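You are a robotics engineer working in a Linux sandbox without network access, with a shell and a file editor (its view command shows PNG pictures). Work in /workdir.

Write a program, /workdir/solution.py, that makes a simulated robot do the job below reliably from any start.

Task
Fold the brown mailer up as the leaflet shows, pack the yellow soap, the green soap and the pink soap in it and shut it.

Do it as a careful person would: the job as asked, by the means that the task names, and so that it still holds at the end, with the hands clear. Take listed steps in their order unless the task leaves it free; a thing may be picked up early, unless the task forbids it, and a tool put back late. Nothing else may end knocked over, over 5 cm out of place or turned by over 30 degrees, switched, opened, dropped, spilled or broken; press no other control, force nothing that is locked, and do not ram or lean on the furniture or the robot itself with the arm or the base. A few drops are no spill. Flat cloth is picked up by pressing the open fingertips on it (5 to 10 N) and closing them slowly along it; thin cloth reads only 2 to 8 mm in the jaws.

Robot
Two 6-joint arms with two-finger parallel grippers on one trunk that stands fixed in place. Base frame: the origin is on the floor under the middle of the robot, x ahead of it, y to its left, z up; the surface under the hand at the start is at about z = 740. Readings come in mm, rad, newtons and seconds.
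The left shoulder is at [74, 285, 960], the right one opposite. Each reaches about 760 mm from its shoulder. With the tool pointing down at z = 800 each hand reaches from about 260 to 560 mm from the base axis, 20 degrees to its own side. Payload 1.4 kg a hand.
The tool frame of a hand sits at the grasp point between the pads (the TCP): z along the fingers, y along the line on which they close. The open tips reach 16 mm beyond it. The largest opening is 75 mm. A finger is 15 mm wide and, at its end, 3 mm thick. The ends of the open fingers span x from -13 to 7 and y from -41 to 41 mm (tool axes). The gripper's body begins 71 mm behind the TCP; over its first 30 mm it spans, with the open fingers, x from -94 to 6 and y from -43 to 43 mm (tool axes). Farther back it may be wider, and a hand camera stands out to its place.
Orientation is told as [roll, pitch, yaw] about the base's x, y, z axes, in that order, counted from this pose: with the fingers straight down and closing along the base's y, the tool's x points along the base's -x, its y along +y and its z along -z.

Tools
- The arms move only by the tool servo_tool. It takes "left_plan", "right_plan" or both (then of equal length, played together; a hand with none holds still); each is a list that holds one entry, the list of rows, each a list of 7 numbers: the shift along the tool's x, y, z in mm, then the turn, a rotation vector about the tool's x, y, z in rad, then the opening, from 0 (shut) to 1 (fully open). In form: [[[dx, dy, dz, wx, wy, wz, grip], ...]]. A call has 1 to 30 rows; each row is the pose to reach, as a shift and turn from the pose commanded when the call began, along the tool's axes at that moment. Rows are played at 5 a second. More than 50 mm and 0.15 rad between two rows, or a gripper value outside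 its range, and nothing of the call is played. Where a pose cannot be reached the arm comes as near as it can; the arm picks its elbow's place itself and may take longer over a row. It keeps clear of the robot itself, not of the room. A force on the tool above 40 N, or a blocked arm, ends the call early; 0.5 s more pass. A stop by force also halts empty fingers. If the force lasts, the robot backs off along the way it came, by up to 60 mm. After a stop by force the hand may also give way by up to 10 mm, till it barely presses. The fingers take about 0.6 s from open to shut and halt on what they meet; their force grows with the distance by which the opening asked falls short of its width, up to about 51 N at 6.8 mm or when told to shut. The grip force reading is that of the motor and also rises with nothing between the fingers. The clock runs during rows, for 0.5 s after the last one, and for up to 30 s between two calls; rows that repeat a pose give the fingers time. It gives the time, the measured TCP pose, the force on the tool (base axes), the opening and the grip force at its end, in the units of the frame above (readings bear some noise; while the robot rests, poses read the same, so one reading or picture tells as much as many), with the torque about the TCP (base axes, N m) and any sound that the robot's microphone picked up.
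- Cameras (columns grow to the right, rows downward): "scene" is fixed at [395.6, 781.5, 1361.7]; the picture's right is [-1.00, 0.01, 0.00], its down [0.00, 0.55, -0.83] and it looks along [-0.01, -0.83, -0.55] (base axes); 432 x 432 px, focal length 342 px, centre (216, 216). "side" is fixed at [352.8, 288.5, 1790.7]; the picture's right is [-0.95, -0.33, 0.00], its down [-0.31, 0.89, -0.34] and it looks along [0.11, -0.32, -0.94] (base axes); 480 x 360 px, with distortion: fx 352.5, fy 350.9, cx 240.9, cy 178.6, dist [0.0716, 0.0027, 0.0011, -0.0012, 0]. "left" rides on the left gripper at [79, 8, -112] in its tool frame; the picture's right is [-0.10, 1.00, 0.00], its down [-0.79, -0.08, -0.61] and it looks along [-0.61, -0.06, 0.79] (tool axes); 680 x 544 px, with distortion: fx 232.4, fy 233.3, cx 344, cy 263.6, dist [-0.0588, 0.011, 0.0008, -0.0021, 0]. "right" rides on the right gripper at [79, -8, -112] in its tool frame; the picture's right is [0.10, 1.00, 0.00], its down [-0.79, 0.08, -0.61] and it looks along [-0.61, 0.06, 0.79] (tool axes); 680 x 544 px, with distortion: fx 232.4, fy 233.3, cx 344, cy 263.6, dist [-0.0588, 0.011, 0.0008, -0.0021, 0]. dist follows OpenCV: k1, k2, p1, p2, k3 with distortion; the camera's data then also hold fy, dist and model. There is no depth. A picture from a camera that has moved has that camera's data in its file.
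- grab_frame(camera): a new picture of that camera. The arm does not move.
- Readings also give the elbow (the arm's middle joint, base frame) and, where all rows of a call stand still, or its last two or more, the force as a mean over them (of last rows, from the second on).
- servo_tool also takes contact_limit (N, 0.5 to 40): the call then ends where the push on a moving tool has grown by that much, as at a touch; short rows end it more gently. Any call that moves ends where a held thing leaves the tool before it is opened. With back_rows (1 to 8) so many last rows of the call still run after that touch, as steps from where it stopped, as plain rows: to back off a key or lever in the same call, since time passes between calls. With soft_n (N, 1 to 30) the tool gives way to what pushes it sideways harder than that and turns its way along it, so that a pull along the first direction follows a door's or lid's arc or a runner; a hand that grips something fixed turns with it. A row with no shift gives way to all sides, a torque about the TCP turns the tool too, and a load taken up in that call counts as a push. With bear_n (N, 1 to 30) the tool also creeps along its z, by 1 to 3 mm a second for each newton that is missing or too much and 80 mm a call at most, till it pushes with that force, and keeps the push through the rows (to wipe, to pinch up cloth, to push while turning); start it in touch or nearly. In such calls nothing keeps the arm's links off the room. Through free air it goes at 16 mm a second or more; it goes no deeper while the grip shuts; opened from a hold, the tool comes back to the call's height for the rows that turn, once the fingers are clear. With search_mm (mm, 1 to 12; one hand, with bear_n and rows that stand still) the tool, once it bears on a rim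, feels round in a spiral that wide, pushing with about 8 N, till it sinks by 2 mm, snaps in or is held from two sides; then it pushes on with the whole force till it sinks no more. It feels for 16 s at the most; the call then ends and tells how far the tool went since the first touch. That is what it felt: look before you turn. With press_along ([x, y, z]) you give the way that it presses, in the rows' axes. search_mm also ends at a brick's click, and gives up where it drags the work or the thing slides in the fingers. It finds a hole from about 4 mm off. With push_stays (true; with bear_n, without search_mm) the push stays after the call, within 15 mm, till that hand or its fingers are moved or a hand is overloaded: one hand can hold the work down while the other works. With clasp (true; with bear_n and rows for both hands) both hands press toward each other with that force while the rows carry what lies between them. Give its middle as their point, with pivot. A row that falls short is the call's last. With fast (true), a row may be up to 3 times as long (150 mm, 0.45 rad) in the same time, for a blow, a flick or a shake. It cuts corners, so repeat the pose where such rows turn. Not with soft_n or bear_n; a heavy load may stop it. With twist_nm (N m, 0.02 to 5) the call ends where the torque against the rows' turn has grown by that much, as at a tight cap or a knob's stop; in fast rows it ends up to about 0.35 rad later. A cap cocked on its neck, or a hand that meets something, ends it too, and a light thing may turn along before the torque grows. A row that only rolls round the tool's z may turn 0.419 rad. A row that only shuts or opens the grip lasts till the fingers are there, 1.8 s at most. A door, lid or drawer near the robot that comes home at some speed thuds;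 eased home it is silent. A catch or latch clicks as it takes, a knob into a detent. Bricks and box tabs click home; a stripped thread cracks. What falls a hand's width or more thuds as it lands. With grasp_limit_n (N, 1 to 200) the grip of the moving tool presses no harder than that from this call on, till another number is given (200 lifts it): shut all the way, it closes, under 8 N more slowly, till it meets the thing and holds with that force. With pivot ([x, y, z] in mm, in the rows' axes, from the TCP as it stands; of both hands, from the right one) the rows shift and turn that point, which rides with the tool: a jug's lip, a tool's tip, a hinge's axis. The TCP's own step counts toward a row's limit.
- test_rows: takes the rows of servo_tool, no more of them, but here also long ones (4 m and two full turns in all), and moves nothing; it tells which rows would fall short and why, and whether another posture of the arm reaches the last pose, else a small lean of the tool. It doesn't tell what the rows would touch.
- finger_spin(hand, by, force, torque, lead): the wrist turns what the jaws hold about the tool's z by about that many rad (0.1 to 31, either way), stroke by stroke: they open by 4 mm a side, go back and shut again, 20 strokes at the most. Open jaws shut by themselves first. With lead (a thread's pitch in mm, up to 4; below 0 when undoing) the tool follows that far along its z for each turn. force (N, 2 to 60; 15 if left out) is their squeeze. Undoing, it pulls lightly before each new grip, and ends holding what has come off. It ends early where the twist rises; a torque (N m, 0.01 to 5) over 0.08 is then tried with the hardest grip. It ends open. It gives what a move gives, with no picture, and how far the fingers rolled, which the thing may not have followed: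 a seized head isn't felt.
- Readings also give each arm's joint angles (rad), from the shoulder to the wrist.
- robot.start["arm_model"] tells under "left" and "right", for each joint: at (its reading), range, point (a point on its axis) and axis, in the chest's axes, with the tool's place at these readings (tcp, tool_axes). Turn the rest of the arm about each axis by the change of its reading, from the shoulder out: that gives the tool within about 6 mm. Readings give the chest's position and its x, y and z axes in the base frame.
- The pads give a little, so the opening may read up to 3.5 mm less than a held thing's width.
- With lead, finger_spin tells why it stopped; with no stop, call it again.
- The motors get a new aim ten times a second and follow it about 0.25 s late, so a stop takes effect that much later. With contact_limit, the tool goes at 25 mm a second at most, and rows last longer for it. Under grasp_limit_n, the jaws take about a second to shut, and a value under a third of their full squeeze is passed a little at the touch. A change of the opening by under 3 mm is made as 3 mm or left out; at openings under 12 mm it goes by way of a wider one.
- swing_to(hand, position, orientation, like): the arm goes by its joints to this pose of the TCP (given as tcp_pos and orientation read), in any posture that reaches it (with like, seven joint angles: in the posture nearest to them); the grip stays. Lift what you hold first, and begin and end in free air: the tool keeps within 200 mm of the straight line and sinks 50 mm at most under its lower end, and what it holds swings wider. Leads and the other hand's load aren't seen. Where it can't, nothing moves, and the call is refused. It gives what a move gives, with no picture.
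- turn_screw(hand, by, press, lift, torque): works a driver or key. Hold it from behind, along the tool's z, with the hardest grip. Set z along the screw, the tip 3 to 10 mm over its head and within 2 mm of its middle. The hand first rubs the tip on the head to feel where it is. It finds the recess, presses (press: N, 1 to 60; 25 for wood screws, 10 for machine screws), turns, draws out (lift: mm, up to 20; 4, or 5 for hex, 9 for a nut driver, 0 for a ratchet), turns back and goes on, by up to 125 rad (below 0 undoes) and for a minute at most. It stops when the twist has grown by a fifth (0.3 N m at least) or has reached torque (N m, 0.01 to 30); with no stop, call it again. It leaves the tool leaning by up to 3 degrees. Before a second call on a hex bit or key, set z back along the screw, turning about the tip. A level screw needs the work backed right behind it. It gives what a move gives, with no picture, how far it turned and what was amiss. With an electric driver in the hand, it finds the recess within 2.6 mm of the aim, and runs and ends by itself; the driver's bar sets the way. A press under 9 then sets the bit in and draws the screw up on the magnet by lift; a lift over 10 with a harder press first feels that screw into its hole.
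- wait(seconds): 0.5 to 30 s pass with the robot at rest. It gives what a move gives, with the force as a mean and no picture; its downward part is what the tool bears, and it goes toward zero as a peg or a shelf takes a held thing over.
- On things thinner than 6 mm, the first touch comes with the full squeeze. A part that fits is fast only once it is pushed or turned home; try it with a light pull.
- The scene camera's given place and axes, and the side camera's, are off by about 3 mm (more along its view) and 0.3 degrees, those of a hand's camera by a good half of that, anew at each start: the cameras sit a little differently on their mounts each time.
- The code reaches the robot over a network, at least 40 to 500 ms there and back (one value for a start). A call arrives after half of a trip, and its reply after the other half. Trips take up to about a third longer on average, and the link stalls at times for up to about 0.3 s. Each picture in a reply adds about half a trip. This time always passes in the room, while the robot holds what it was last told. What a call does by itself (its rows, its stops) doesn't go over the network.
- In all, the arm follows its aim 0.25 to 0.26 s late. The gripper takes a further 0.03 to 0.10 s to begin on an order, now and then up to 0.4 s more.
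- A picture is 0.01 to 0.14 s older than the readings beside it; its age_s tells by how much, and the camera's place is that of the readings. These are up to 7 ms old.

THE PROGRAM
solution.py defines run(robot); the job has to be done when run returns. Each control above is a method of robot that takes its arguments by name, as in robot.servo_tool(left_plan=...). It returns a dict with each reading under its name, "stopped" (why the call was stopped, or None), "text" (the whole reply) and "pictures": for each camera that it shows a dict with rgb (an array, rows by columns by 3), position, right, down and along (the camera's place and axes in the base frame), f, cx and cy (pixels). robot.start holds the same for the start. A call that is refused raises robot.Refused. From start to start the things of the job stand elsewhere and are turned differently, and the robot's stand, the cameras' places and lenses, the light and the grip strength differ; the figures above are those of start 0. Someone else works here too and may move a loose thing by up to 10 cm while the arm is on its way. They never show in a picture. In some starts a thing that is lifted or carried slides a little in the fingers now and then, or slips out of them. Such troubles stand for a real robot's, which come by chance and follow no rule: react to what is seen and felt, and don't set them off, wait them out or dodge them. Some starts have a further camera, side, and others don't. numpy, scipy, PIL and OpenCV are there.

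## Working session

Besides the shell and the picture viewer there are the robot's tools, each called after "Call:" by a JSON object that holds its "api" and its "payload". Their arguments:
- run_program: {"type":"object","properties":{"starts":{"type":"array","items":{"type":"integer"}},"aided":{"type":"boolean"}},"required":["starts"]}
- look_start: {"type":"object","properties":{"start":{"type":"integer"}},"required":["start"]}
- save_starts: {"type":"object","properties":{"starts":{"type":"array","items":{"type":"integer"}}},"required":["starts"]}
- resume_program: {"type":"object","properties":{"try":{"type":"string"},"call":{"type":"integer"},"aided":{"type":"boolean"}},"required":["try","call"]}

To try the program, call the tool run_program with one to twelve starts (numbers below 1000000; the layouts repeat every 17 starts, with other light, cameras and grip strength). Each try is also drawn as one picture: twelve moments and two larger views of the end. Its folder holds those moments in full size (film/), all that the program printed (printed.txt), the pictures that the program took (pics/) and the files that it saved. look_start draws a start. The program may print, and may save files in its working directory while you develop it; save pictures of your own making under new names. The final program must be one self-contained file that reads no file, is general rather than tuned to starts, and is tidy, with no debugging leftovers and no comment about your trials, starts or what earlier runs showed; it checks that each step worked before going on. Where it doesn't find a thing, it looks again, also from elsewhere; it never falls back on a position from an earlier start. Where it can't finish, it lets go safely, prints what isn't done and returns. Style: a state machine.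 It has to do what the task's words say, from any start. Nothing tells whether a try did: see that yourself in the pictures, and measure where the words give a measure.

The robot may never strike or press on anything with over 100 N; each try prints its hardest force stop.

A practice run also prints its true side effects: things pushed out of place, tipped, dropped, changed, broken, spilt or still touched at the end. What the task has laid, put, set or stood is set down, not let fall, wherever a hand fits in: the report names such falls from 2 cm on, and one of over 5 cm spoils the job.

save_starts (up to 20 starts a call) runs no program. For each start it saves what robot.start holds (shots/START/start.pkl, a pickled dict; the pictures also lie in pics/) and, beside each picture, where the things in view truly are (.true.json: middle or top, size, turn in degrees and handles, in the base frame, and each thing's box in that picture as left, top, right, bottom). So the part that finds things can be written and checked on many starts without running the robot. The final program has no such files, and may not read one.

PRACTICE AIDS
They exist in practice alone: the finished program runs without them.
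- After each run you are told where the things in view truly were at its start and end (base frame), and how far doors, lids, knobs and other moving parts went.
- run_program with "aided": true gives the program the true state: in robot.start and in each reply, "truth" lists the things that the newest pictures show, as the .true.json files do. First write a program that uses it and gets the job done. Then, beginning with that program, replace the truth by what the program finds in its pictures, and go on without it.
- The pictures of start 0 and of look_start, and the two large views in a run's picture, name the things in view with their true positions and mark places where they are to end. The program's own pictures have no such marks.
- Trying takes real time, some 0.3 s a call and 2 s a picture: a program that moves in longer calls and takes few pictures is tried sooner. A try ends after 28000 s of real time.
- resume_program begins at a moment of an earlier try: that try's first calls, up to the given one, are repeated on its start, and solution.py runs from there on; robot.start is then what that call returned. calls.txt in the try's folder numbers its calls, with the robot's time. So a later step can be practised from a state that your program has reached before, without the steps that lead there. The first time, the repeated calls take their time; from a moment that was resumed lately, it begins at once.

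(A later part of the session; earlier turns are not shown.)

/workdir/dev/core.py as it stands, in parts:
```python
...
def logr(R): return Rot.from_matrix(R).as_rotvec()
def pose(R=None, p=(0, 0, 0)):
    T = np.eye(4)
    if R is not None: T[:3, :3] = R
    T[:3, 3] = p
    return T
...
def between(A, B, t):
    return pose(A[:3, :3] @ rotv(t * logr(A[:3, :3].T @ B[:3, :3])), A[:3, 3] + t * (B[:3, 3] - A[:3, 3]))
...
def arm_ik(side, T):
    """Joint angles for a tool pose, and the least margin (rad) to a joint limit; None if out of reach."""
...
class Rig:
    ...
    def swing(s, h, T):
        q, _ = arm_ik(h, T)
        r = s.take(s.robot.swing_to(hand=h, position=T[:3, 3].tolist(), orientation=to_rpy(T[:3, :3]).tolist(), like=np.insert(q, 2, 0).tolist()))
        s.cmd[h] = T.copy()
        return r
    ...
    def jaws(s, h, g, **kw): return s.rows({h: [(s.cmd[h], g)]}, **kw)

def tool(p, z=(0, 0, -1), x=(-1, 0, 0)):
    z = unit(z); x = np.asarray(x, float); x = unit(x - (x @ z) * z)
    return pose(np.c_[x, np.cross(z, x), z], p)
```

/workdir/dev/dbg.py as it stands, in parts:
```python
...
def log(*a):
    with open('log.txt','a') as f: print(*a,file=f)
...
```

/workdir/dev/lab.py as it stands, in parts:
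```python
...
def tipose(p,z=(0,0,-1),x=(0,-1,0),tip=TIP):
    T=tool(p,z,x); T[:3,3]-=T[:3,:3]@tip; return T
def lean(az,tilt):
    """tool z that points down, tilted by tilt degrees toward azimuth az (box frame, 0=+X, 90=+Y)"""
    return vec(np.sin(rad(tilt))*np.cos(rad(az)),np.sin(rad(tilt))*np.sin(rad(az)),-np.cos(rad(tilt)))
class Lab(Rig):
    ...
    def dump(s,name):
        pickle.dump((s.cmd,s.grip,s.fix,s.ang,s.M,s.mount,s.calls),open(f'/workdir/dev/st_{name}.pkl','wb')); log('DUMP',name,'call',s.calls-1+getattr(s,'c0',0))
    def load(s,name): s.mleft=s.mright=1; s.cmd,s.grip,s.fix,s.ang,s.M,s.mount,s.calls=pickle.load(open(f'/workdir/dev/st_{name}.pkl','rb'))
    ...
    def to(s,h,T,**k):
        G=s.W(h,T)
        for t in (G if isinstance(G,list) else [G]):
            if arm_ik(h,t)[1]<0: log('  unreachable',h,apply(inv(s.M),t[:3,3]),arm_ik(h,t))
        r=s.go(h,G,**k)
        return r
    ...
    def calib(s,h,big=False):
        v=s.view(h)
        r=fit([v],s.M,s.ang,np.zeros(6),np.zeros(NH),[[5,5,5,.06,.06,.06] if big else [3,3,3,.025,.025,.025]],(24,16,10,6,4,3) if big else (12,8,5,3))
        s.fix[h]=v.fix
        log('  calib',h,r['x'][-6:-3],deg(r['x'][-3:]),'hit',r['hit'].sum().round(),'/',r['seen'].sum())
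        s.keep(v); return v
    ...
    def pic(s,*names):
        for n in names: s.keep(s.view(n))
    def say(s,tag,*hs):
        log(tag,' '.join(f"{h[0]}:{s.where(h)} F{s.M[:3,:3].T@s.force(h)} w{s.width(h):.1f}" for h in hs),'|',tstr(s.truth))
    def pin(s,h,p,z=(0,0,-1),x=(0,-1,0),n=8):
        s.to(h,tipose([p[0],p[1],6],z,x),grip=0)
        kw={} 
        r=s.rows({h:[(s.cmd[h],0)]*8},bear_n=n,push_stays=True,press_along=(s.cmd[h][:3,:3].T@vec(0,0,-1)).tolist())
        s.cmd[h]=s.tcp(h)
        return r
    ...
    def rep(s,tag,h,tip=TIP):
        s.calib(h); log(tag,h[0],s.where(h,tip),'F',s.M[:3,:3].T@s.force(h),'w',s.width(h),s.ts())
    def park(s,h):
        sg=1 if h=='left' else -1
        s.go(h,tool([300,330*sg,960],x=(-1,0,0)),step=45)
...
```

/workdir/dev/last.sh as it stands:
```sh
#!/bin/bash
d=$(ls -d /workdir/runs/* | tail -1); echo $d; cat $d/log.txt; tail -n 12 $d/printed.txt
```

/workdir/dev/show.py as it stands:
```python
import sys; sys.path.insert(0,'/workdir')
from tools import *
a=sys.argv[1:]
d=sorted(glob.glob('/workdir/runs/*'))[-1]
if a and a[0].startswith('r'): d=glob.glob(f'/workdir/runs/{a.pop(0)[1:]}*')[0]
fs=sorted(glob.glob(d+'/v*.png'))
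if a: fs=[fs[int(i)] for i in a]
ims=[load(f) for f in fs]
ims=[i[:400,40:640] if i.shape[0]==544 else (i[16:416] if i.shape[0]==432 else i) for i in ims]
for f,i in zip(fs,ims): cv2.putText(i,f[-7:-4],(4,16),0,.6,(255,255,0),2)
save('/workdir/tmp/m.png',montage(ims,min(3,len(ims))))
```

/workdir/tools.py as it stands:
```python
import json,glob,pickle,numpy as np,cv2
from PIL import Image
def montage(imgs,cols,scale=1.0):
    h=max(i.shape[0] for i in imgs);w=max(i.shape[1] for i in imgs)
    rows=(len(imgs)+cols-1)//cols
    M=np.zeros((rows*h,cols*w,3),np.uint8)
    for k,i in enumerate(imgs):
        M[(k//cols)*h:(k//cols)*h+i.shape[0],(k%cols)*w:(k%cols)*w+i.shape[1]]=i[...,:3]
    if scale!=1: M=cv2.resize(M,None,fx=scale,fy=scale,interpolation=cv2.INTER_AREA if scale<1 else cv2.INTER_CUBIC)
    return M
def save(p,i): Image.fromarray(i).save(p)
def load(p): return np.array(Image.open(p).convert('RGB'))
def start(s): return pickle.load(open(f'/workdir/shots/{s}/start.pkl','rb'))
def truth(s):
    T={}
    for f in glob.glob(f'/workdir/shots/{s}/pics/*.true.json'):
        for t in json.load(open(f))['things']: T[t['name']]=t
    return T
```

Call:
{"api": "resume_program", "payload": {"try": "runs/014_start0", "call": 7, "aided": true}}

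```text
start 0: the program ran to its end; ended at 24 s after 19 calls; force stops 0; side effects: none; picture: runs/015_start0/film.png
truly, at the start (base frame, mm): brown mailer middle [371.0, -9.0, 741.0], turned -105.0 degrees; yellow soap middle [337.0, 270.0, 748.0], turned -115.0 degrees; brown mailer inside top [375.0, -10.0, 743.0], turned -105.0 degrees; green soap middle [333.0, -352.0, 748.0], turned -125.0 degrees; pink soap middle [510.0, -338.0, 748.0], turned -106.0 degrees; brown mailer right inner wall middle [320.0, -201.0, 741.0], turned to -0.0 degrees (shut 90.0, open 0.0); brown mailer right wall top middle [329.0, -168.0, 741.0], turned to -0.0 degrees (shut 90.0, open 0.0); brown mailer right outer wall middle [338.0, -134.0, 741.0], turned to -0.0 degrees (shut 90.0, open 0.0); brown mailer right back ear middle [420.0, -143.0, 741.0], turned to 0.0 degrees (shut 90.0, open 0.0); brown mailer front wall middle [291.0, 12.0, 741.0], turned to 0.0 degrees (shut 90.0, open 0.0); brown mailer right front ear middle [262.0, -102.0, 741.0], turned to -0.0 degrees (shut 90.0, open 0.0); brown mailer left front ear middle [322.0, 126.0, 741.0], turned to -0.0 degrees (shut 90.0, open 0.0); brown mailer right lid wing middle [502.0, -157.0, 741.0], turned to 0.0 degrees (shut 90.0, open 0.0); brown mailer left outer wall middle [404.0, 117.0, 741.0], turned to -0.0 degrees (shut 90.0, open 0.0); brown mailer back wall middle [452.0, -30.0, 741.0], turned to -0.0 degrees (shut 90.0, open 0.0); brown mailer left wall top middle [413.0, 151.0, 741.0], turned to -0.0 degrees (shut 90.0, open 0.0)
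truly, at the end (base frame, mm): brown mailer middle [366.0, -7.0, 742.0], turned -105.0 degrees; yellow soap middle [337.0, 270.0, 748.0], turned -115.0 degrees; brown mailer inside top [370.0, -8.0, 743.0], turned -105.0 degrees; green soap middle [333.0, -352.0, 748.0], turned -125.0 degrees; pink soap middle [510.0, -338.0, 748.0], turned -106.0 degrees; brown mailer front wall middle [287.0, 15.0, 742.0], turned to 0.9 degrees (shut 90.0, open 0.0); brown mailer right front ear middle [257.0, -98.0, 742.0], turned to 0.1 degrees (shut 90.0, open 0.0); brown mailer right outer wall middle [332.0, -132.0, 742.0], turned to 0.0 degrees (shut 90.0, open 0.0); brown mailer right wall top middle [323.0, -166.0, 742.0], turned to -0.0 degrees (shut 90.0, open 0.0); brown mailer left front ear middle [319.0, 128.0, 742.0], turned to 0.0 degrees (shut 90.0, open 0.0); brown mailer right inner wall middle [314.0, -198.0, 742.0], turned to -0.0 degrees (shut 90.0, open 0.0); brown mailer back wall middle [447.0, -29.0, 742.0], turned to -0.0 degrees (shut 90.0, open 0.0); brown mailer right back ear middle [414.0, -142.0, 742.0], turned to 0.0 degrees (shut 90.0, open 0.0); brown mailer left outer wall middle [401.0, 119.0, 742.0], turned to 0.0 degrees (shut 90.0, open 0.0); brown mailer left wall top middle [410.0, 152.0, 742.0], turned to -0.0 degrees (shut 90.0, open 0.0); brown mailer left back ear middle [476.0, 85.0, 742.0], turned to 0.0 degrees (shut 90.0, open 0.0)
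truly, parts that move: brown mailer right inner wall turns from 90 (shut) to 0 (open) degrees: -0 at the start, -0 to -0 on the way, -0 at the end; brown mailer right wall top turns from 90 (shut) to 0 (open) degrees: -0 at the start, -0 to -0 on the way, -0 at the end; brown mailer right outer wall turns from 90 (shut) to 0 (open) degrees: -0 at the start, -0 to -0 on the way, 0 at the end; brown mailer right back ear turns from 90 (shut) to 0 (open) degrees: 0 at the start, 0 to 0 on the way, 0 at the end; brown mailer front wall turns from 90 (shut) to 0 (open) degrees: 0 at the start, 0 to 0.9 on the way, 0.9 at the end; brown mailer right front ear turns from 90 (shut) to 0 (open) degrees: -0 at the start, -0 to 0.1 on the way, 0.1 at the end; brown mailer left front ear turns from 90 (shut) to 0 (open) degrees: -0 at the start, -0 to -0 on the way, 0 at the end; brown mailer right lid wing turns from 90 (shut) to 0 (open) degrees: 0 at the start, 0 to 0 on the way, 0 at the end
```

```bash
cd /workdir/dev; ./last.sh | grep -v calib; python3 show.py 1 3 5
```

```text
/workdir/runs/015_start0
pinch r [ 47.9 -47.3   2. ] F [ 6.1 -3.4 26. ] w 69.8 box [370.0, -8.0, 742.0] yaw -105.0 tilt 0
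5.5
pinch r [ 47.8 -46.3   2. ] F [ 6.1 -3.5 26.2] w 67.2 box [370.0, -8.0, 742.0] yaw -105.0 tilt 0
6.2
a5 r [ 47.8 -48.6   1.9] F [ 5.1 -4.3 21.9] w 65.3 box [370.0, -8.0, 741.0] yaw -105.0 tilt 0 front=1
0.0
a15 r [ 47.8 -49.3   2.9] F [ 4.4 -2.2 18.8] w 65.3 box [370.0, -8.0, 742.0] yaw -105.0 tilt 0 front=1
0.1
a25 r [ 47.8 -49.1   3.4] F [ 3.1  0.1 15.9] w 65.3 box [370.0, -8.0, 742.0] yaw -105.0 tilt 0 front=1
0.1
a35 r [ 47.7 -48.7   3.7] F [ 3.4  1.3 13.6] w 65.5 box [370.0, -8.0, 742.0] yaw -105.0 tilt 0 front=1
0.1
a45 r [ 47.5 -48.1   4. ] F [1.8 1.  8.9] w 65.5 box [369.0, -7.0, 741.0] yaw -105.0 tilt 0 front=1
0.2
DUMP b call 21
open r [ 47.3 -51.1   7.2] F [ 2.   3.5 12.6] w 74.4 box [368.0, -7.0, 742.0] yaw -105.0 tilt 0 front=1
off r [ 48.1 -63.9  58.8] F [-2.1  2.2 -0.6] w 74.9 box [366.0, -7.0, 742.0] yaw -105.0 tilt 0 front=1
```

View /workdir/tmp/m.png

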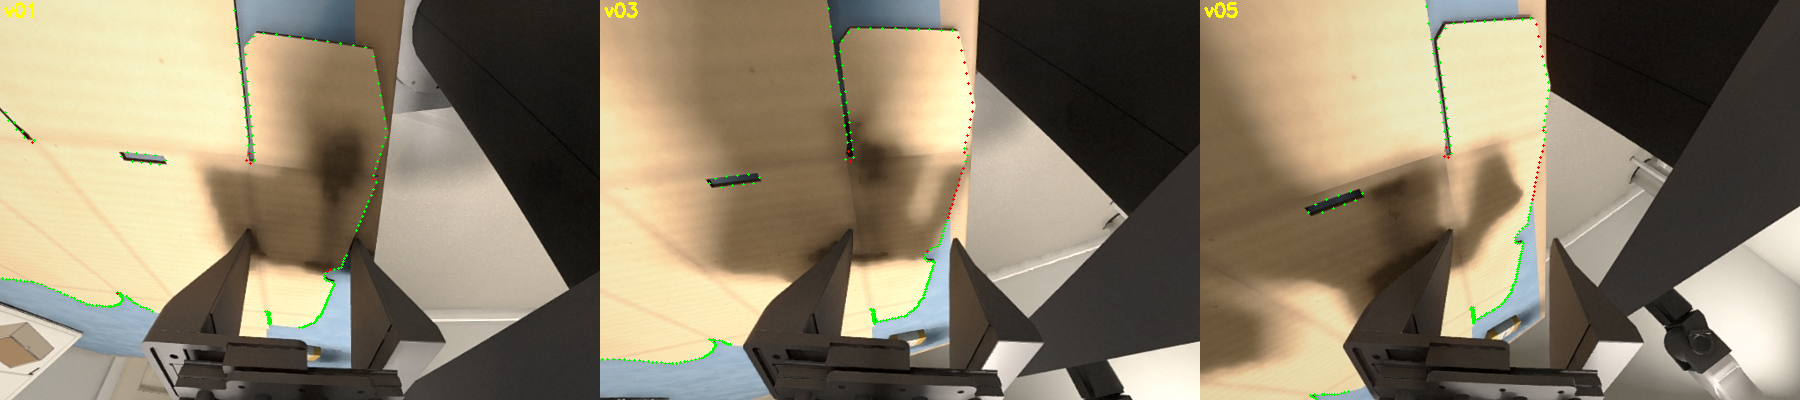

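```bash
cd /workdir/dev; cat > exp.py <<'E'
from lab import *
def run(robot):
    g=Lab(robot)
    g.park('left'); g.park('right')
    log(g.last['text'])
    rng=np.random.default_rng(0)
    out=[]
    def row(h,T,gr):
        C=inv(g.cmd[h])@T
        return [*map(float,C[:3,3]),*map(float,logr(C[:3,:3])),gr]
    def rnd(h):
        sg=1 if h=='left' else -1
        while True:
            p=vec(rng.uniform(260,480),rng.uniform(-60,60),rng.uniform(760,850))
            az=-90*sg+rng.normal()*60; t=rng.uniform(0,55)
            a=rng.uniform(0,2*np.pi)
            T=tool(p,lean(az,t),(np.cos(a),np.sin(a),0))
            T0=pose(None,(0,sg*220,0))@T
            if arm_ik(h,T)[1]>0.1 and arm_ik(h,T0)[1]>0.1 and arm_ik(h,pose(None,(0,sg*110,0))@T)[1]>0.1: return T
    for k in range(400):
        T={h:rnd(h) for h in SIDES}
        gr=float(rng.choice([0,1]))
        ds=np.linspace(180,0,28)
        P={h:[between(g.cmd[h],pose(None,(0,sg*180,0))@T[h],.5)]+[pose(None,(0,sg*d,0))@T[h] for d in ds] for h,sg in (('left',1),('right',-1))}
        try: r=robot.test_rows(**{h+'_plan':[[row(h,t,gr) for t in P[h]]] for h in SIDES})
        except robot.Refused as e: log('ref',e); continue
        out.append((P,gr,r['text']))
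        if k<3: log(r['text'],r.keys())
    pickle.dump(out,open('/workdir/dev/clear.pkl','wb'))
E
```

```text
(no output)
```

Call:
{"api": "run_program", "payload": {"starts": [0], "aided": true}}

```text
start 0: the program ran to its end; ended at 42 s after 402 calls; force stops 0; side effects: none; picture: runs/016_start0/film.png
truly, at the start (base frame, mm): brown mailer middle [371.0, -9.0, 741.0], turned -105.0 degrees; yellow soap middle [337.0, 270.0, 748.0], turned -115.0 degrees; brown mailer inside top [375.0, -10.0, 743.0], turned -105.0 degrees; green soap middle [333.0, -352.0, 748.0], turned -125.0 degrees; pink soap middle [510.0, -338.0, 748.0], turned -106.0 degrees; brown mailer right inner wall middle [320.0, -201.0, 741.0], turned to -0.0 degrees (shut 90.0, open 0.0); brown mailer right wall top middle [329.0, -168.0, 741.0], turned to -0.0 degrees (shut 90.0, open 0.0); brown mailer right outer wall middle [338.0, -134.0, 741.0], turned to -0.0 degrees (shut 90.0, open 0.0); brown mailer right back ear middle [420.0, -143.0, 741.0], turned to 0.0 degrees (shut 90.0, open 0.0); brown mailer front wall middle [291.0, 12.0, 741.0], turned to 0.0 degrees (shut 90.0, open 0.0); brown mailer right front ear middle [262.0, -102.0, 741.0], turned to -0.0 degrees (shut 90.0, open 0.0); brown mailer left front ear middle [322.0, 126.0, 741.0], turned to -0.0 degrees (shut 90.0, open 0.0); brown mailer right lid wing middle [502.0, -157.0, 741.0], turned to 0.0 degrees (shut 90.0, open 0.0); brown mailer left outer wall middle [404.0, 117.0, 741.0], turned to -0.0 degrees (shut 90.0, open 0.0); brown mailer back wall middle [452.0, -30.0, 741.0], turned to -0.0 degrees (shut 90.0, open 0.0); brown mailer left wall top middle [413.0, 151.0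, 741.0], turned to -0.0 degrees (shut 90.0, open 0.0)
truly, at the end (base frame, mm): brown mailer middle [371.0, -9.0, 741.0], turned -105.0 degrees; yellow soap middle [337.0, 270.0, 748.0], turned -115.0 degrees; brown mailer inside top [375.0, -10.0, 743.0], turned -105.0 degrees; green soap middle [333.0, -352.0, 748.0], turned -125.0 degrees; pink soap middle [510.0, -338.0, 748.0], turned -106.0 degrees; brown mailer right inner wall middle [320.0, -201.0, 741.0], turned to -0.0 degrees (shut 90.0, open 0.0); brown mailer right wall top middle [329.0, -168.0, 741.0], turned to -0.0 degrees (shut 90.0, open 0.0); brown mailer left inner wall middle [422.0, 183.0, 741.0], turned to -0.0 degrees (shut 90.0, open 0.0); brown mailer right outer wall middle [338.0, -134.0, 741.0], turned to -0.0 degrees (shut 90.0, open 0.0); brown mailer left front ear middle [322.0, 126.0, 741.0], turned to -0.0 degrees (shut 90.0, open 0.0); brown mailer left wall top middle [413.0, 151.0, 741.0], turned to -0.0 degrees (shut 90.0, open 0.0); brown mailer right back ear middle [420.0, -143.0, 741.0], turned to 0.0 degrees (shut 90.0, open 0.0); brown mailer right front ear middle [262.0, -102.0, 741.0], turned to -0.0 degrees (shut 90.0, open 0.0); brown mailer left outer wall middle [404.0, 117.0, 741.0], turned to -0.0 degrees (shut 90.0, open 0.0); brown mailer right lid wing middle [502.0, -157.0, 741.0], turned to 0.0 degrees (shut 90.0, open 0.0); brown mailer left back ear middle [480.0, 84.0, 741.0], turned to 0.0 degrees (shut 90.0, open 0.0)
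truly, parts that move: brown mailer right inner wall turns from 90 (shut) to 0 (open) degrees: -0 at the start, -0 to -0 on the way, -0 at the end; brown mailer right wall top turns from 90 (shut) to 0 (open) degrees: -0 at the start, -0 to -0 on the way, -0 at the end; brown mailer right outer wall turns from 90 (shut) to 0 (open) degrees: -0 at the start, -0 to -0 on the way, -0 at the end; brown mailer right back ear turns from 90 (shut) to 0 (open) degrees: 0 at the start, 0 to 0 on the way, 0 at the end; brown mailer front wall turns from 90 (shut) to 0 (open) degrees: 0 at the start, 0 to 0 on the way, 0 at the end; brown mailer right front ear turns from 90 (shut) to 0 (open) degrees: -0 at the start, -0 to -0 on the way, -0 at the end; brown mailer left front ear turns from 90 (shut) to 0 (open) degrees: -0 at the start, -0 to -0 on the way, -0 at the end; brown mailer right lid wing turns from 90 (shut) to 0 (open) degrees: 0 at the start, 0 to 0 on the way, 0 at the end
```

```bash
cd /workdir/dev; ./last.sh | cut -c1-600 | head -60
```

```text
/workdir/runs/016_start0
time_s: 3.2
left_tcp_pos: [298.3, 330.2, 961.1]
left_orientation: [0.011, 0.002, 0.011]
left_wrist_force: [-3.6, 0.2, -2.0]
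left_ft_torque: [0.02, 0.0, 0.04]
left_gripper_width: 74.9
left_grip_force: 0.0
left_joint angles: [-0.103, 0.049, 0.0, 1.85, 1.243, 1.581, -0.093]
left_elbow: [93.0, 303.1, 1223.8]
right_tcp_pos: [300.6, -328.4, 959.5]
right_orientation: [0.004, -0.002, -0.028]
right_wrist_force: [2.6, -1.1, 0.8]
right_ft_torque: [0.06, -0.02, 0.0]
right_gripper_width: 74.9
right_grip_force: 0.0
right_joint angles: [-0.106, 0.056, 0.0, 1.85, 1.234, 1.567, -0.079]
right_elbow: [94.0, -304.0, 1224.1]
right joints allow a turn about the tool's z of: [2.269, -2.094]
chest position: [-0.1, 0.1, 960.0]
chest axes: [[1.0, 0.0, 0.0], [0.0, 1.0, 0.0], [0.0, 0.0, 1.0]]
every row is in reach dict_keys(['stopped', 'text', 'every row is in reach', 'truth', 'pictures'])
every row is in reach dict_keys(['stopped', 'text', 'every row is in reach', 'truth', 'pictures'])
right hand would fall short: row 29 (row 29: the arm would meet the other arm; short by 6.0 mm and 0.0 rad; another posture of the arm reaches the last pose) dict_keys(['stopped', 'text', 'right hand would fall short', 'truth', 'pictures'])
```

```bash
cd /workdir/dev; cat > t4.py <<'E'
from lab import *
import re,collections
D=pickle.load(open('clear.pkl','rb'))
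c=collections.Counter()
for P,g,t in D:
    c[re.sub(r'[-\d.]+','#',re.sub(r'rows? [\d, ]+','R',t))[:200]]+=1
for k,v in c.most_common(): print(v,k)
for P,g,t in D[:30]: print(t[:300])
E
python3 t4.py
```

```text
293 every row is in reach
53 left hand would fall short: R(R: the arm would meet the other arm; short by # mm and # rad; another posture of the arm reaches the last pose)
30 left hand would fall short: R(R: the arm would meet the other arm; short by # mm and # rad; another posture of the arm reaches the last pose)
right hand would fall short: R(R: the arm would meet the o
10 right hand would fall short: R(R: the arm would meet the robot's body; short by # mm and # rad; no clear posture reaches the last pose from here; it does with the tool turned by [#, #, #] rad about th
6 right hand would fall short: R(R: the arm would meet the other arm; short by # mm and # rad; another posture of the arm reaches the last pose)
6 left hand would fall short: R(R: the arm would meet the robot's body; short by # mm and # rad; no clear posture reaches the last pose from here; it does with the tool turned by [#, #, #] rad about the
1 right hand would fall short: R(R: the arm would meet the robot's body; short by # mm and # rad; no clear posture reaches the last pose from here)
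1 left hand would fall short: R(R: the arm would meet the robot's body; short by # mm and # rad; another posture of the arm reaches the last pose)
every row is in reach
every row is in reach
right hand would fall short: row 29 (row 29: the arm would meet the other arm; short by 6.0 mm and 0.0 rad; another posture of the arm reaches the last pose)
right hand would fall short: row 2, 3, 4, 5, 6, 7, 8, 9, 10, 11, 12, 13, 14, 15, 16, 17, 18, 19, 20, 21, 22, 23, 24, 25, 26, 27, 28, 29 (row 2: the arm would meet the robot's body; short by 15.0 mm and 0.07 rad; no clear posture reaches the last pose from here; it does with the tool turned by [-0.22
left hand would fall short: row 21 (row 21: the arm would meet the other arm; short by 5.0 mm and 0.0 rad; another posture of the arm reaches the last pose)
every row is in reach
every row is in reach
every row is in reach
every row is in reach
every row is in reach
every row is in reach
every row is in reach
every row is in reach
every row is in reach
left hand would fall short: row 14, 15 (row 14: the arm would meet the other arm; short by 8.0 mm and 0.0 rad; another posture of the arm reaches the last pose)
right hand would fall short: row 13, 14 (row 13: the arm would meet the other arm; short by 7.0 mm and 0.0 rad; another posture of the arm 
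every row is in reach
left hand would fall short: row 27 (row 27: the arm would meet the other arm; short by 4.0 mm and 0.0 rad; another posture of the arm reaches the last pose)
every row is in reach
every row is in reach
right hand would fall short: row 2, 3, 4, 5, 6, 7, 8, 9, 10, 11, 12, 13, 14, 15, 16, 17, 18, 19, 20, 21, 22, 23, 24, 25, 26, 27, 28, 29 (row 2: the arm would meet the robot's body; short by 69.0 mm and 0.873 rad; no clear posture reaches the last pose from here)
every row is in reach
left hand would fall short: row 19 (row 19: the arm would meet the other arm; short by 5.0 mm and 0.0 rad; another posture of the arm reaches the last pose)
every row is in reach
every row is in reach
every row is in reach
every row is in reach
every row is in reach
every row is in reach
every row is in reach
left hand would fall short: row 28 (row 28: the arm would meet the other arm; short by 5.0 mm and 0.0 rad; another posture of the arm reaches the last pose)
```

```bash
cd /workdir/dev; cat > exp.py <<'E'
from lab import *
def run(robot):
    g=Lab(robot)
    g.park('left'); g.park('right')
    rng=np.random.default_rng(0)
    out=[]
    def row(h,T,gr):
        C=inv(g.cmd[h])@T
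        return [*map(float,C[:3,3]),*map(float,logr(C[:3,:3])),gr]
    def rnd(h,p0=None):
        sg=1 if h=='left' else -1
        while True:
            p=vec(rng.uniform(280,440),rng.uniform(0,100),rng.uniform(820,850)) if p0 is None else p0+vec(rng.uniform(-110,110),rng.uniform(-20,20),rng.uniform(-60,60))
            az=-90*sg+rng.normal()*50; t=rng.uniform(0,50)
            a=rng.uniform(0,2*np.pi)
            T=tool(p,lean(az,t),(np.cos(a),np.sin(a),0))
            T0=pose(None,(0,sg*260,0))@T
            if arm_ik(h,T)[1]>0.1 and (p0 is None or arm_ik(h,T0)[1]>0.1 and arm_ik(h,pose(None,(0,sg*110,0))@T)[1]>0.1): return T
    for k in range(50):
        L=rnd('left'); gl=float(rng.choice([0,1]))
        try: g.swing('left',L)
        except robot.Refused as e: log('ref',e); continue
        g.jaws('left',gl); L=g.tcp('left')
        for j in range(16):
            T=rnd('right',L[:3,3]); gr=1.0
            ds=np.linspace(280,0,29)
            P=[between(g.cmd['right'],pose(None,(0,-280,0))@T,.5)]+[pose(None,(0,-d,0))@T for d in ds]
            try: r=robot.test_rows(right_plan=[[row('right',t,gr) for t in P]])
            except robot.Refused as e: log('ref',e); continue
            out.append((L,gl,P,r['text']))
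    pickle.dump(out,open('/workdir/dev/clear.pkl','wb'))
E
```

```text
(no output)
```

Call:
{"api": "run_program", "payload": {"starts": [0], "aided": true}}

```text
start 0: the program ran to its end; ended at 200 s after 902 calls; force stops 0; side effects: none; picture: runs/017_start0/film.png
truly, at the start (base frame, mm): brown mailer middle [371.0, -9.0, 741.0], turned -105.0 degrees; yellow soap middle [337.0, 270.0, 748.0], turned -115.0 degrees; brown mailer inside top [375.0, -10.0, 743.0], turned -105.0 degrees; green soap middle [333.0, -352.0, 748.0], turned -125.0 degrees; pink soap middle [510.0, -338.0, 748.0], turned -106.0 degrees; brown mailer right inner wall middle [320.0, -201.0, 741.0], turned to -0.0 degrees (shut 90.0, open 0.0); brown mailer right wall top middle [329.0, -168.0, 741.0], turned to -0.0 degrees (shut 90.0, open 0.0); brown mailer right outer wall middle [338.0, -134.0, 741.0], turned to -0.0 degrees (shut 90.0, open 0.0); brown mailer right back ear middle [420.0, -143.0, 741.0], turned to 0.0 degrees (shut 90.0, open 0.0); brown mailer front wall middle [291.0, 12.0, 741.0], turned to 0.0 degrees (shut 90.0, open 0.0); brown mailer right front ear middle [262.0, -102.0, 741.0], turned to -0.0 degrees (shut 90.0, open 0.0); brown mailer left front ear middle [322.0, 126.0, 741.0], turned to -0.0 degrees (shut 90.0, open 0.0); brown mailer right lid wing middle [502.0, -157.0, 741.0], turned to 0.0 degrees (shut 90.0, open 0.0); brown mailer left outer wall middle [404.0, 117.0, 741.0], turned to -0.0 degrees (shut 90.0, open 0.0); brown mailer back wall middle [452.0, -30.0, 741.0], turned to -0.0 degrees (shut 90.0, open 0.0); brown mailer left wall top middle [413.0, 151.0, 741.0], turned to -0.0 degrees (shut 90.0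, open 0.0)
truly, at the end (base frame, mm): brown mailer middle [371.0, -9.0, 741.0], turned -105.0 degrees; yellow soap middle [337.0, 270.0, 748.0], turned -115.0 degrees; brown mailer inside top [375.0, -10.0, 743.0], turned -105.0 degrees; green soap middle [333.0, -352.0, 748.0], turned -125.0 degrees; pink soap middle [510.0, -338.0, 748.0], turned -106.0 degrees; brown mailer front wall middle [291.0, 12.0, 741.0], turned to 0.0 degrees (shut 90.0, open 0.0); brown mailer right front ear middle [262.0, -102.0, 741.0], turned to -0.0 degrees (shut 90.0, open 0.0); brown mailer left front ear middle [322.0, 126.0, 741.0], turned to -0.0 degrees (shut 90.0, open 0.0); brown mailer right outer wall middle [338.0, -134.0, 741.0], turned to -0.0 degrees (shut 90.0, open 0.0); brown mailer left outer wall middle [404.0, 117.0, 741.0], turned to -0.0 degrees (shut 90.0, open 0.0); brown mailer back wall middle [452.0, -30.0, 741.0], turned to -0.0 degrees (shut 90.0, open 0.0); brown mailer right wall top middle [329.0, -168.0, 741.0], turned to -0.0 degrees (shut 90.0, open 0.0); brown mailer left wall top middle [413.0, 151.0, 741.0], turned to -0.0 degrees (shut 90.0, open 0.0); brown mailer right back ear middle [420.0, -143.0, 741.0], turned to 0.0 degrees (shut 90.0, open 0.0); brown mailer left back ear middle [480.0, 84.0, 741.0], turned to 0.0 degrees (shut 90.0, open 0.0); brown mailer right inner wall middle [320.0, -201.0, 741.0], turned to -0.0 degrees (shut 90.0, open 0.0)
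truly, parts that move: brown mailer right inner wall turns from 90 (shut) to 0 (open) degrees: -0 at the start, -0 to -0 on the way, -0 at the end; brown mailer right wall top turns from 90 (shut) to 0 (open) degrees: -0 at the start, -0 to -0 on the way, -0 at the end; brown mailer right outer wall turns from 90 (shut) to 0 (open) degrees: -0 at the start, -0 to -0 on the way, -0 at the end; brown mailer right back ear turns from 90 (shut) to 0 (open) degrees: 0 at the start, 0 to 0 on the way, 0 at the end; brown mailer front wall turns from 90 (shut) to 0 (open) degrees: 0 at the start, 0 to 0 on the way, 0 at the end; brown mailer right front ear turns from 90 (shut) to 0 (open) degrees: -0 at the start, -0 to -0 on the way, -0 at the end; brown mailer left front ear turns from 90 (shut) to 0 (open) degrees: -0 at the start, -0 to -0 on the way, -0 at the end; brown mailer right lid wing turns from 90 (shut) to 0 (open) degrees: 0 at the start, 0 to 0 on the way, 0 at the end
```

```bash
cd /workdir/dev; ./last.sh | cut -c1-200 | tail -n +2 | sort | uniq -c | sort -rn | head; cat > t4.py <<'E'
from lab import *
import re,collections
D=pickle.load(open('clear.pkl','rb'))
c=collections.Counter()
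for L,g,P,t in D:
    c[re.sub(r'[-\d.]+','#',re.sub(r'rows? [\d, ]+','R',t))[:90]]+=1
for k,v in c.most_common(): print(v,k)
E
python3 t4.py
```

```text
513 right hand would fall short: R(R: the arm would meet the other arm; short by # mm and # ra
255 every row is in reach
32 right hand would fall short: R(R: the arm would meet the robot's body; short by # mm and #cat: /workdir/runs/017_start0/log.txt: No such file or directory
```

```bash
cd /workdir/dev; cat > t4.py <<'E'
from lab import *
import re
from scipy.optimize import least_squares
np.set_printoptions(precision=0)
D=pickle.load(open('clear.pkl','rb'))
def links(h,T):
    q,m=arm_ik(h,T)
    if q is None: return None
    sg=1 if h=='left' else -1
    az=-sg*q[0]; er=vec(np.cos(az),np.sin(az),0)
    sh=vec(60,300*sg,960)+20*er
    el=sh+264*(np.sin(q[1])*er+np.cos(q[1])*EZ)
    w=T[:3,3]-44*T[:3,0]-166.3*T[:3,2]
    a=np.pi/2-q[1]-q[2]-q[3]; d=np.cos(a)*er+np.sin(a)*EZ
    j4=w-74*d
    a5=np.cross(np.cross(EZ,er),d)
    return np.array([el,j4,w,a5,d])
B=[];OK=[]
for L,gl,P,t in D:
    m=re.search(r'\(row (\d+): the arm would meet the other arm; short by ([\d.]+) mm',t)
    if m:
        k=int(m[1])-1
        if k<2: continue
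        T=pose(None,(0,-float(m[2]),0))@P[k]; B.append((L,T,gl))
    elif 'every' in t: OK+= [(L,P[k],gl) for k in (-1,-4,-8)]
def pack(S):
    S=[s for s in S if links('left',s[0]) is not None and links('right',s[1]) is not None]
    return np.array([s[0] for s in S]),np.array([s[1] for s in S]),np.array([links('left',s[0]) for s in S]),np.array([links('right',s[1]) for s in S]),np.array([s[2] for s in S])
B=pack(B); OK=pack(OK); print(len(B[0]),len(OK[0]))
def sph(T,K,x,sg):
    t=x[:4*NT].reshape(-1,4); l=x[4*NT:]
    P=np.einsum('nij,kj->nki',T[:,:3,:3],t[:,:3]*(1,sg,1))+T[:,None,:3,3]
    Q=np.stack([K[:,2]+l[0]*K[:,3],K[:,2]+l[1]*K[:,3],K[:,1],K[:,1]*.67+K[:,0]*.33],1)
    return np.concatenate([P,Q],1),np.r_[t[:,3],l[2:6]]
def dist(S,x):
    a,ra=sph(S[0],S[2],x,1); b,rb=sph(S[1],S[3],x,-1)
    return (np.linalg.norm(a[:,:,None]-b[:,None],axis=3)-ra[:,None]-rb).reshape(len(a),-1).min(1)
for init in ([(-44,0,-100,60),(-20,0,-40,45),(79,8,-115,40),(0,0,-5,30),(-44,0,-150,50)],
             [(-70,0,-80,55),(-20,0,-80,55),(-20,25,-40,40),(-20,-25,-40,40),(79,8,-115,40),(0,30,-5,20),(0,-30,-5,20),(-44,0,-150,50),(30,0,-125,30)]):
    NT=len(init); x0=np.r_[np.ravel(init),30,-30,50,50,55,50].astype(float)
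    f=lambda x: np.r_[dist(B,x),np.minimum(dist(OK,x),0),0.05*(x-x0)]
    r=least_squares(f,x0,loss='soft_l1',f_scale=5)
    d=dist(B,r.x); print(r.x[:4*NT].reshape(-1,4),r.x[4*NT:],np.percentile(d,[1,5,25,50,75,95,99]),np.percentile(dist(OK,r.x),[0,1,5]))
E
python3 t4.py
```

```text
513 765
[[ -62.   -5. -100.   33.]
 [ -33.  -56.    7.   10.]
 [  96.   -4. -123.    4.]
 [  14.   -4.   31.    8.]
 [ -20.  -26. -178.    9.]] [ -3. -69.  36.  35.  52.  28.] [-19. -10.  -4.   0.   5.  18.  36.] [-24. -12.  -2.]
[[ -93.  -29.  -75.   12.]
 [ -15.    3. -109.    6.]
 [ -29.   50.  -46.    6.]
 [ -66. -127.  -43.  -14.]
 [  96.    4. -120.    8.]
 [ -29.   68.   16.   16.]
 [  -3.  -70.  -16.    9.]
 [ -44.   -9. -145.   27.]
 [  50.    2. -120.    5.]] [  4. -66.  37.  36.  53.  28.] [-11.  -8.  -3.   1.   4.  11.  24.] [-14.  -6.  -2.]
```

```bash
cd /workdir/dev; cat > exp.py <<'E'
from lab import *
def run(robot):
    g=Lab(robot)
    g.park('right')
    XL=(-1,-0.5,0); XR=(1,0,0); ZL=lean(0,25)
    g.to('left',tipose([25,45,110],ZL,XL)); g.calib('left',True)
    g.to('left',tipose([25,45,30],ZL,XL),grip=0); g.calib('left')
    g.pin('left',(25,45),ZL,XL,n=22); g.say('pin','left')
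    g.to('right',tipose([35,-122,90],x=XR)); g.calib('right',True)
    w=30
    z=lean(90,10)
    T=tool([0,0,0],z,XR); sgn=-np.sign(T[1,1]); tip=vec(1.5,sgn*w/2,18)
    P=lambda y,h,zz=z: tipose([35,y,h],zz,XR,tip)
    g.to('right',P(-120,15),grip=w/75); g.rep('above','right',tip)
    g.to('right',P(-120,-4),step=8); g.rep('down','right',tip)
    g.dump('a')
    def arc(a,r): return P(-51.5-r*np.cos(rad(a)),r*np.sin(rad(a))-2.5)
    g.to('right',[arc(0,52)],step=4); g.rep('in','right',tip)
    for a0,a1 in ((3,12),(15,24),(27,36),(39,48)):
        g.to('right',[arc(a,52) for a in range(a0,a1+1,3)],step=4); g.rep(f'arc{a1}','right',tip)
    g.dump('b')
    for y in (-75,-65):
        g.to('right',P(y,38),step=4); g.rep(f'y{y}','right',tip)
    g.dump('c')
    g.pic('scene')
E
```

```text
(no output)
```

Call:
{"api": "run_program", "payload": {"starts": [0], "aided": true}}

```text
start 0: the program crashed; ended at 16 s after 15 calls; force stops 0; side effects: order box is still touched; picture: runs/018_start0/film.png
truly, at the start (base frame, mm): brown mailer middle [371.0, -9.0, 741.0], turned -105.0 degrees; yellow soap middle [337.0, 270.0, 748.0], turned -115.0 degrees; brown mailer inside top [375.0, -10.0, 743.0], turned -105.0 degrees; green soap middle [333.0, -352.0, 748.0], turned -125.0 degrees; pink soap middle [510.0, -338.0, 748.0], turned -106.0 degrees; brown mailer right inner wall middle [320.0, -201.0, 741.0], turned to -0.0 degrees (shut 90.0, open 0.0); brown mailer right wall top middle [329.0, -168.0, 741.0], turned to -0.0 degrees (shut 90.0, open 0.0); brown mailer right outer wall middle [338.0, -134.0, 741.0], turned to -0.0 degrees (shut 90.0, open 0.0); brown mailer right back ear middle [420.0, -143.0, 741.0], turned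 to 0.0 degrees (shut 90.0, open 0.0); brown mailer front wall middle [291.0, 12.0, 741.0], turned to 0.0 degrees (shut 90.0, open 0.0); brown mailer right front ear middle [262.0, -102.0, 741.0], turned to -0.0 degrees (shut 90.0, open 0.0); brown mailer left front ear middle [322.0, 126.0, 741.0], turned to -0.0 degrees (shut 90.0, open 0.0); brown mailer right lid wing middle [502.0, -157.0, 741.0], turned to 0.0 degrees (shut 90.0, open 0.0); brown mailer left outer wall middle [404.0, 117.0, 741.0], turned to -0.0 degrees (shut 90.0, open 0.0); brown mailer back wall middle [452.0, -30.0, 741.0], turned to -0.0 degrees (shut 90.0, open 0.0); brown mailer left wall top middle [413.0, 151.0, 741.0], turned to -0.0 degrees (shut 90.0, open 0.0)
truly, at the end (base frame, mm): brown mailer middle [371.0, -9.0, 741.0], turned -105.0 degrees; yellow soap middle [337.0, 270.0, 748.0], turned -115.0 degrees; brown mailer inside top [375.0, -10.0, 743.0], turned -105.0 degrees; green soap middle [333.0, -352.0, 748.0], turned -125.0 degrees; pink soap middle [510.0, -338.0, 748.0], turned -106.0 degrees; brown mailer back wall middle [452.0, -30.0, 741.0], turned to 0.0 degrees (shut 90.0, open 0.0); brown mailer right back ear middle [420.0, -143.0, 741.0], turned to 0.0 degrees (shut 90.0, open 0.0); brown mailer lid middle [530.0, -51.0, 741.0], turned to -0.0 degrees (shut 90.0, open 0.0); brown mailer right outer wall middle [338.0, -135.0, 741.0], turned to 0.0 degrees (shut 90.0, open 0.0); brown mailer front wall middle [291.0, 12.0, 742.0], turned to -0.0 degrees (shut 90.0, open 0.0); brown mailer right front ear middle [262.0, -102.0, 742.0], turned to -0.0 degrees (shut 90.0, open 0.0); brown mailer left back ear middle [480.0, 84.0, 741.0], turned to 0.0 degrees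 (shut 90.0, open 0.0); brown mailer right lid wing middle [502.0, -157.0, 741.0], turned to 0.0 degrees (shut 90.0, open 0.0); brown mailer left outer wall middle [404.0, 117.0, 742.0], turned to 0.0 degrees (shut 90.0, open 0.0); brown mailer right wall top middle [329.0, -168.0, 742.0], turned to -0.0 degrees (shut 90.0, open 0.0); brown mailer left lid wing middle [558.0, 56.0, 742.0], turned to -0.0 degrees (shut 90.0, open 0.0)
truly, parts that move: brown mailer right inner wall turns from 90 (shut) to 0 (open) degrees: -0 at the start, -0 to -0 on the way, -0 at the end; brown mailer right wall top turns from 90 (shut) to 0 (open) degrees: -0 at the start, -0 to -0 on the way, -0 at the end; brown mailer right outer wall turns from 90 (shut) to 0 (open) degrees: -0 at the start, -0 to -0 on the way, 0 at the end; brown mailer right back ear turns from 90 (shut) to 0 (open) degrees: 0 at the start, 0 to 0 on the way, 0 at the end; brown mailer front wall turns from 90 (shut) to 0 (open) degrees: 0 at the start, 0 to 0 on the way, -0 at the end; brown mailer right front ear turns from 90 (shut) to 0 (open) degrees: -0 at the start, -0 to -0 on the way, -0 at the end; brown mailer left front ear turns from 90 (shut) to 0 (open) degrees: -0 at the start, -0 to -0 on the way, -0 at the end; brown mailer right lid wing turns from 90 (shut) to 0 (open) degrees: 0 at the start, 0 to 0 on the way, 0 at the end
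Traceback (most recent call last):
  File "solution.py", line 3, in run
    def run(robot): exp.run(robot)
                    ~~~~~~~^^^^^^^
  File "/workdir/dev/exp.py", line 18, in run
    g.to('right',[arc(0,52)],step=4); g.rep('in','right',tip)
    ~~~~^^^^^^^^^^^^^^^^^^^^^^^^^^^^
  File "/workdir/dev/lab.py", line 30, in to
    r=s.go(h,G,**k)
  File "/workdir/dev/core.py", line 153, in go
    return s.rows({h: s.path(h, goals, grip, step, turn, hold)}, **kw)
           ~~~~~~^^^^^^^^^^^^^^^^^^^^^^^^^^^^^^^^^^^^^^^^^^^^^^^^^^^^^
  File "/workdir/dev/core.py", line 137, in rows
    r = s.take(s.robot.servo_tool(**args, **kw))
               ~~~~~~~~~~~~~~~~~~^^^^^^^^^^^^^^
Refused: row 1 steps farther than a row can; nothing moved
```

```bash
cd /workdir/dev; ./last.sh | grep -v calib
```

```text
/workdir/runs/018_start0
  mount left [  75.5    6.7 -109.6] 0.83
pin l:[25.6 42.5 -1. ] F[-3.3 -1.3 16.9] w0.0 | box [371.0, -9.0, 741.0] yaw -105.0 tilt 0 front=-0 back=0 lid=-0 bearL=0 wingL=0 outerL=0 fearR=-0 bearR=0 wingR=0 outerR=0 topR=0
   > right hand out of reach, approached as far as the arm can: row 10 (row 10: the arm would meet the other arm; short by 24.0 mm and 0.087 rad)
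  mount right [  81.9   -7.2 -114.7] 0.88
   > right hand out of reach, approached as far as the arm can: row 1 (row 1: the arm would meet the other arm; short by 25.0 mm and 0.07 rad)
above r [ 102.9 -106.7  118.7] F [ 3.  -2.1 -0.5] w 30.2 box [371.0, -9.0, 741.0] yaw -105.0 tilt 0
   > right hand out of reach, approached as far as the arm can: row 1 (row 1: the arm would meet the other arm; short by 8.0 mm and 0.017 rad)
down r [ 102.9 -106.6  118.7] F [ 3.1 -1.5 -0.3] w 30.2 box [371.0, -9.0, 741.0] yaw -105.0 tilt 0
DUMP a call 13
   > right hand out of reach, approached as far as the arm can: row 1 (row 1: the arm would meet the other arm; short by 4.0 mm and 0.017 rad)
  File "/workdir/dev/core.py", line 153, in go
    return s.rows({h: s.path(h, goals, grip, step, turn, hold)}, **kw)
           ~~~~~~^^^^^^^^^^^^^^^^^^^^^^^^^^^^^^^^^^^^^^^^^^^^^^^^^^^^^
  File "/workdir/dev/core.py", line 137, in rows
    r = s.take(s.robot.servo_tool(**args, **kw))
               ~~~~~~~~~~~~~~~~~~^^^^^^^^^^^^^^
    return self._answer()
           ~~~~~~~~~~~~^^
Refused: row 1 steps farther than a row can; nothing moved
```

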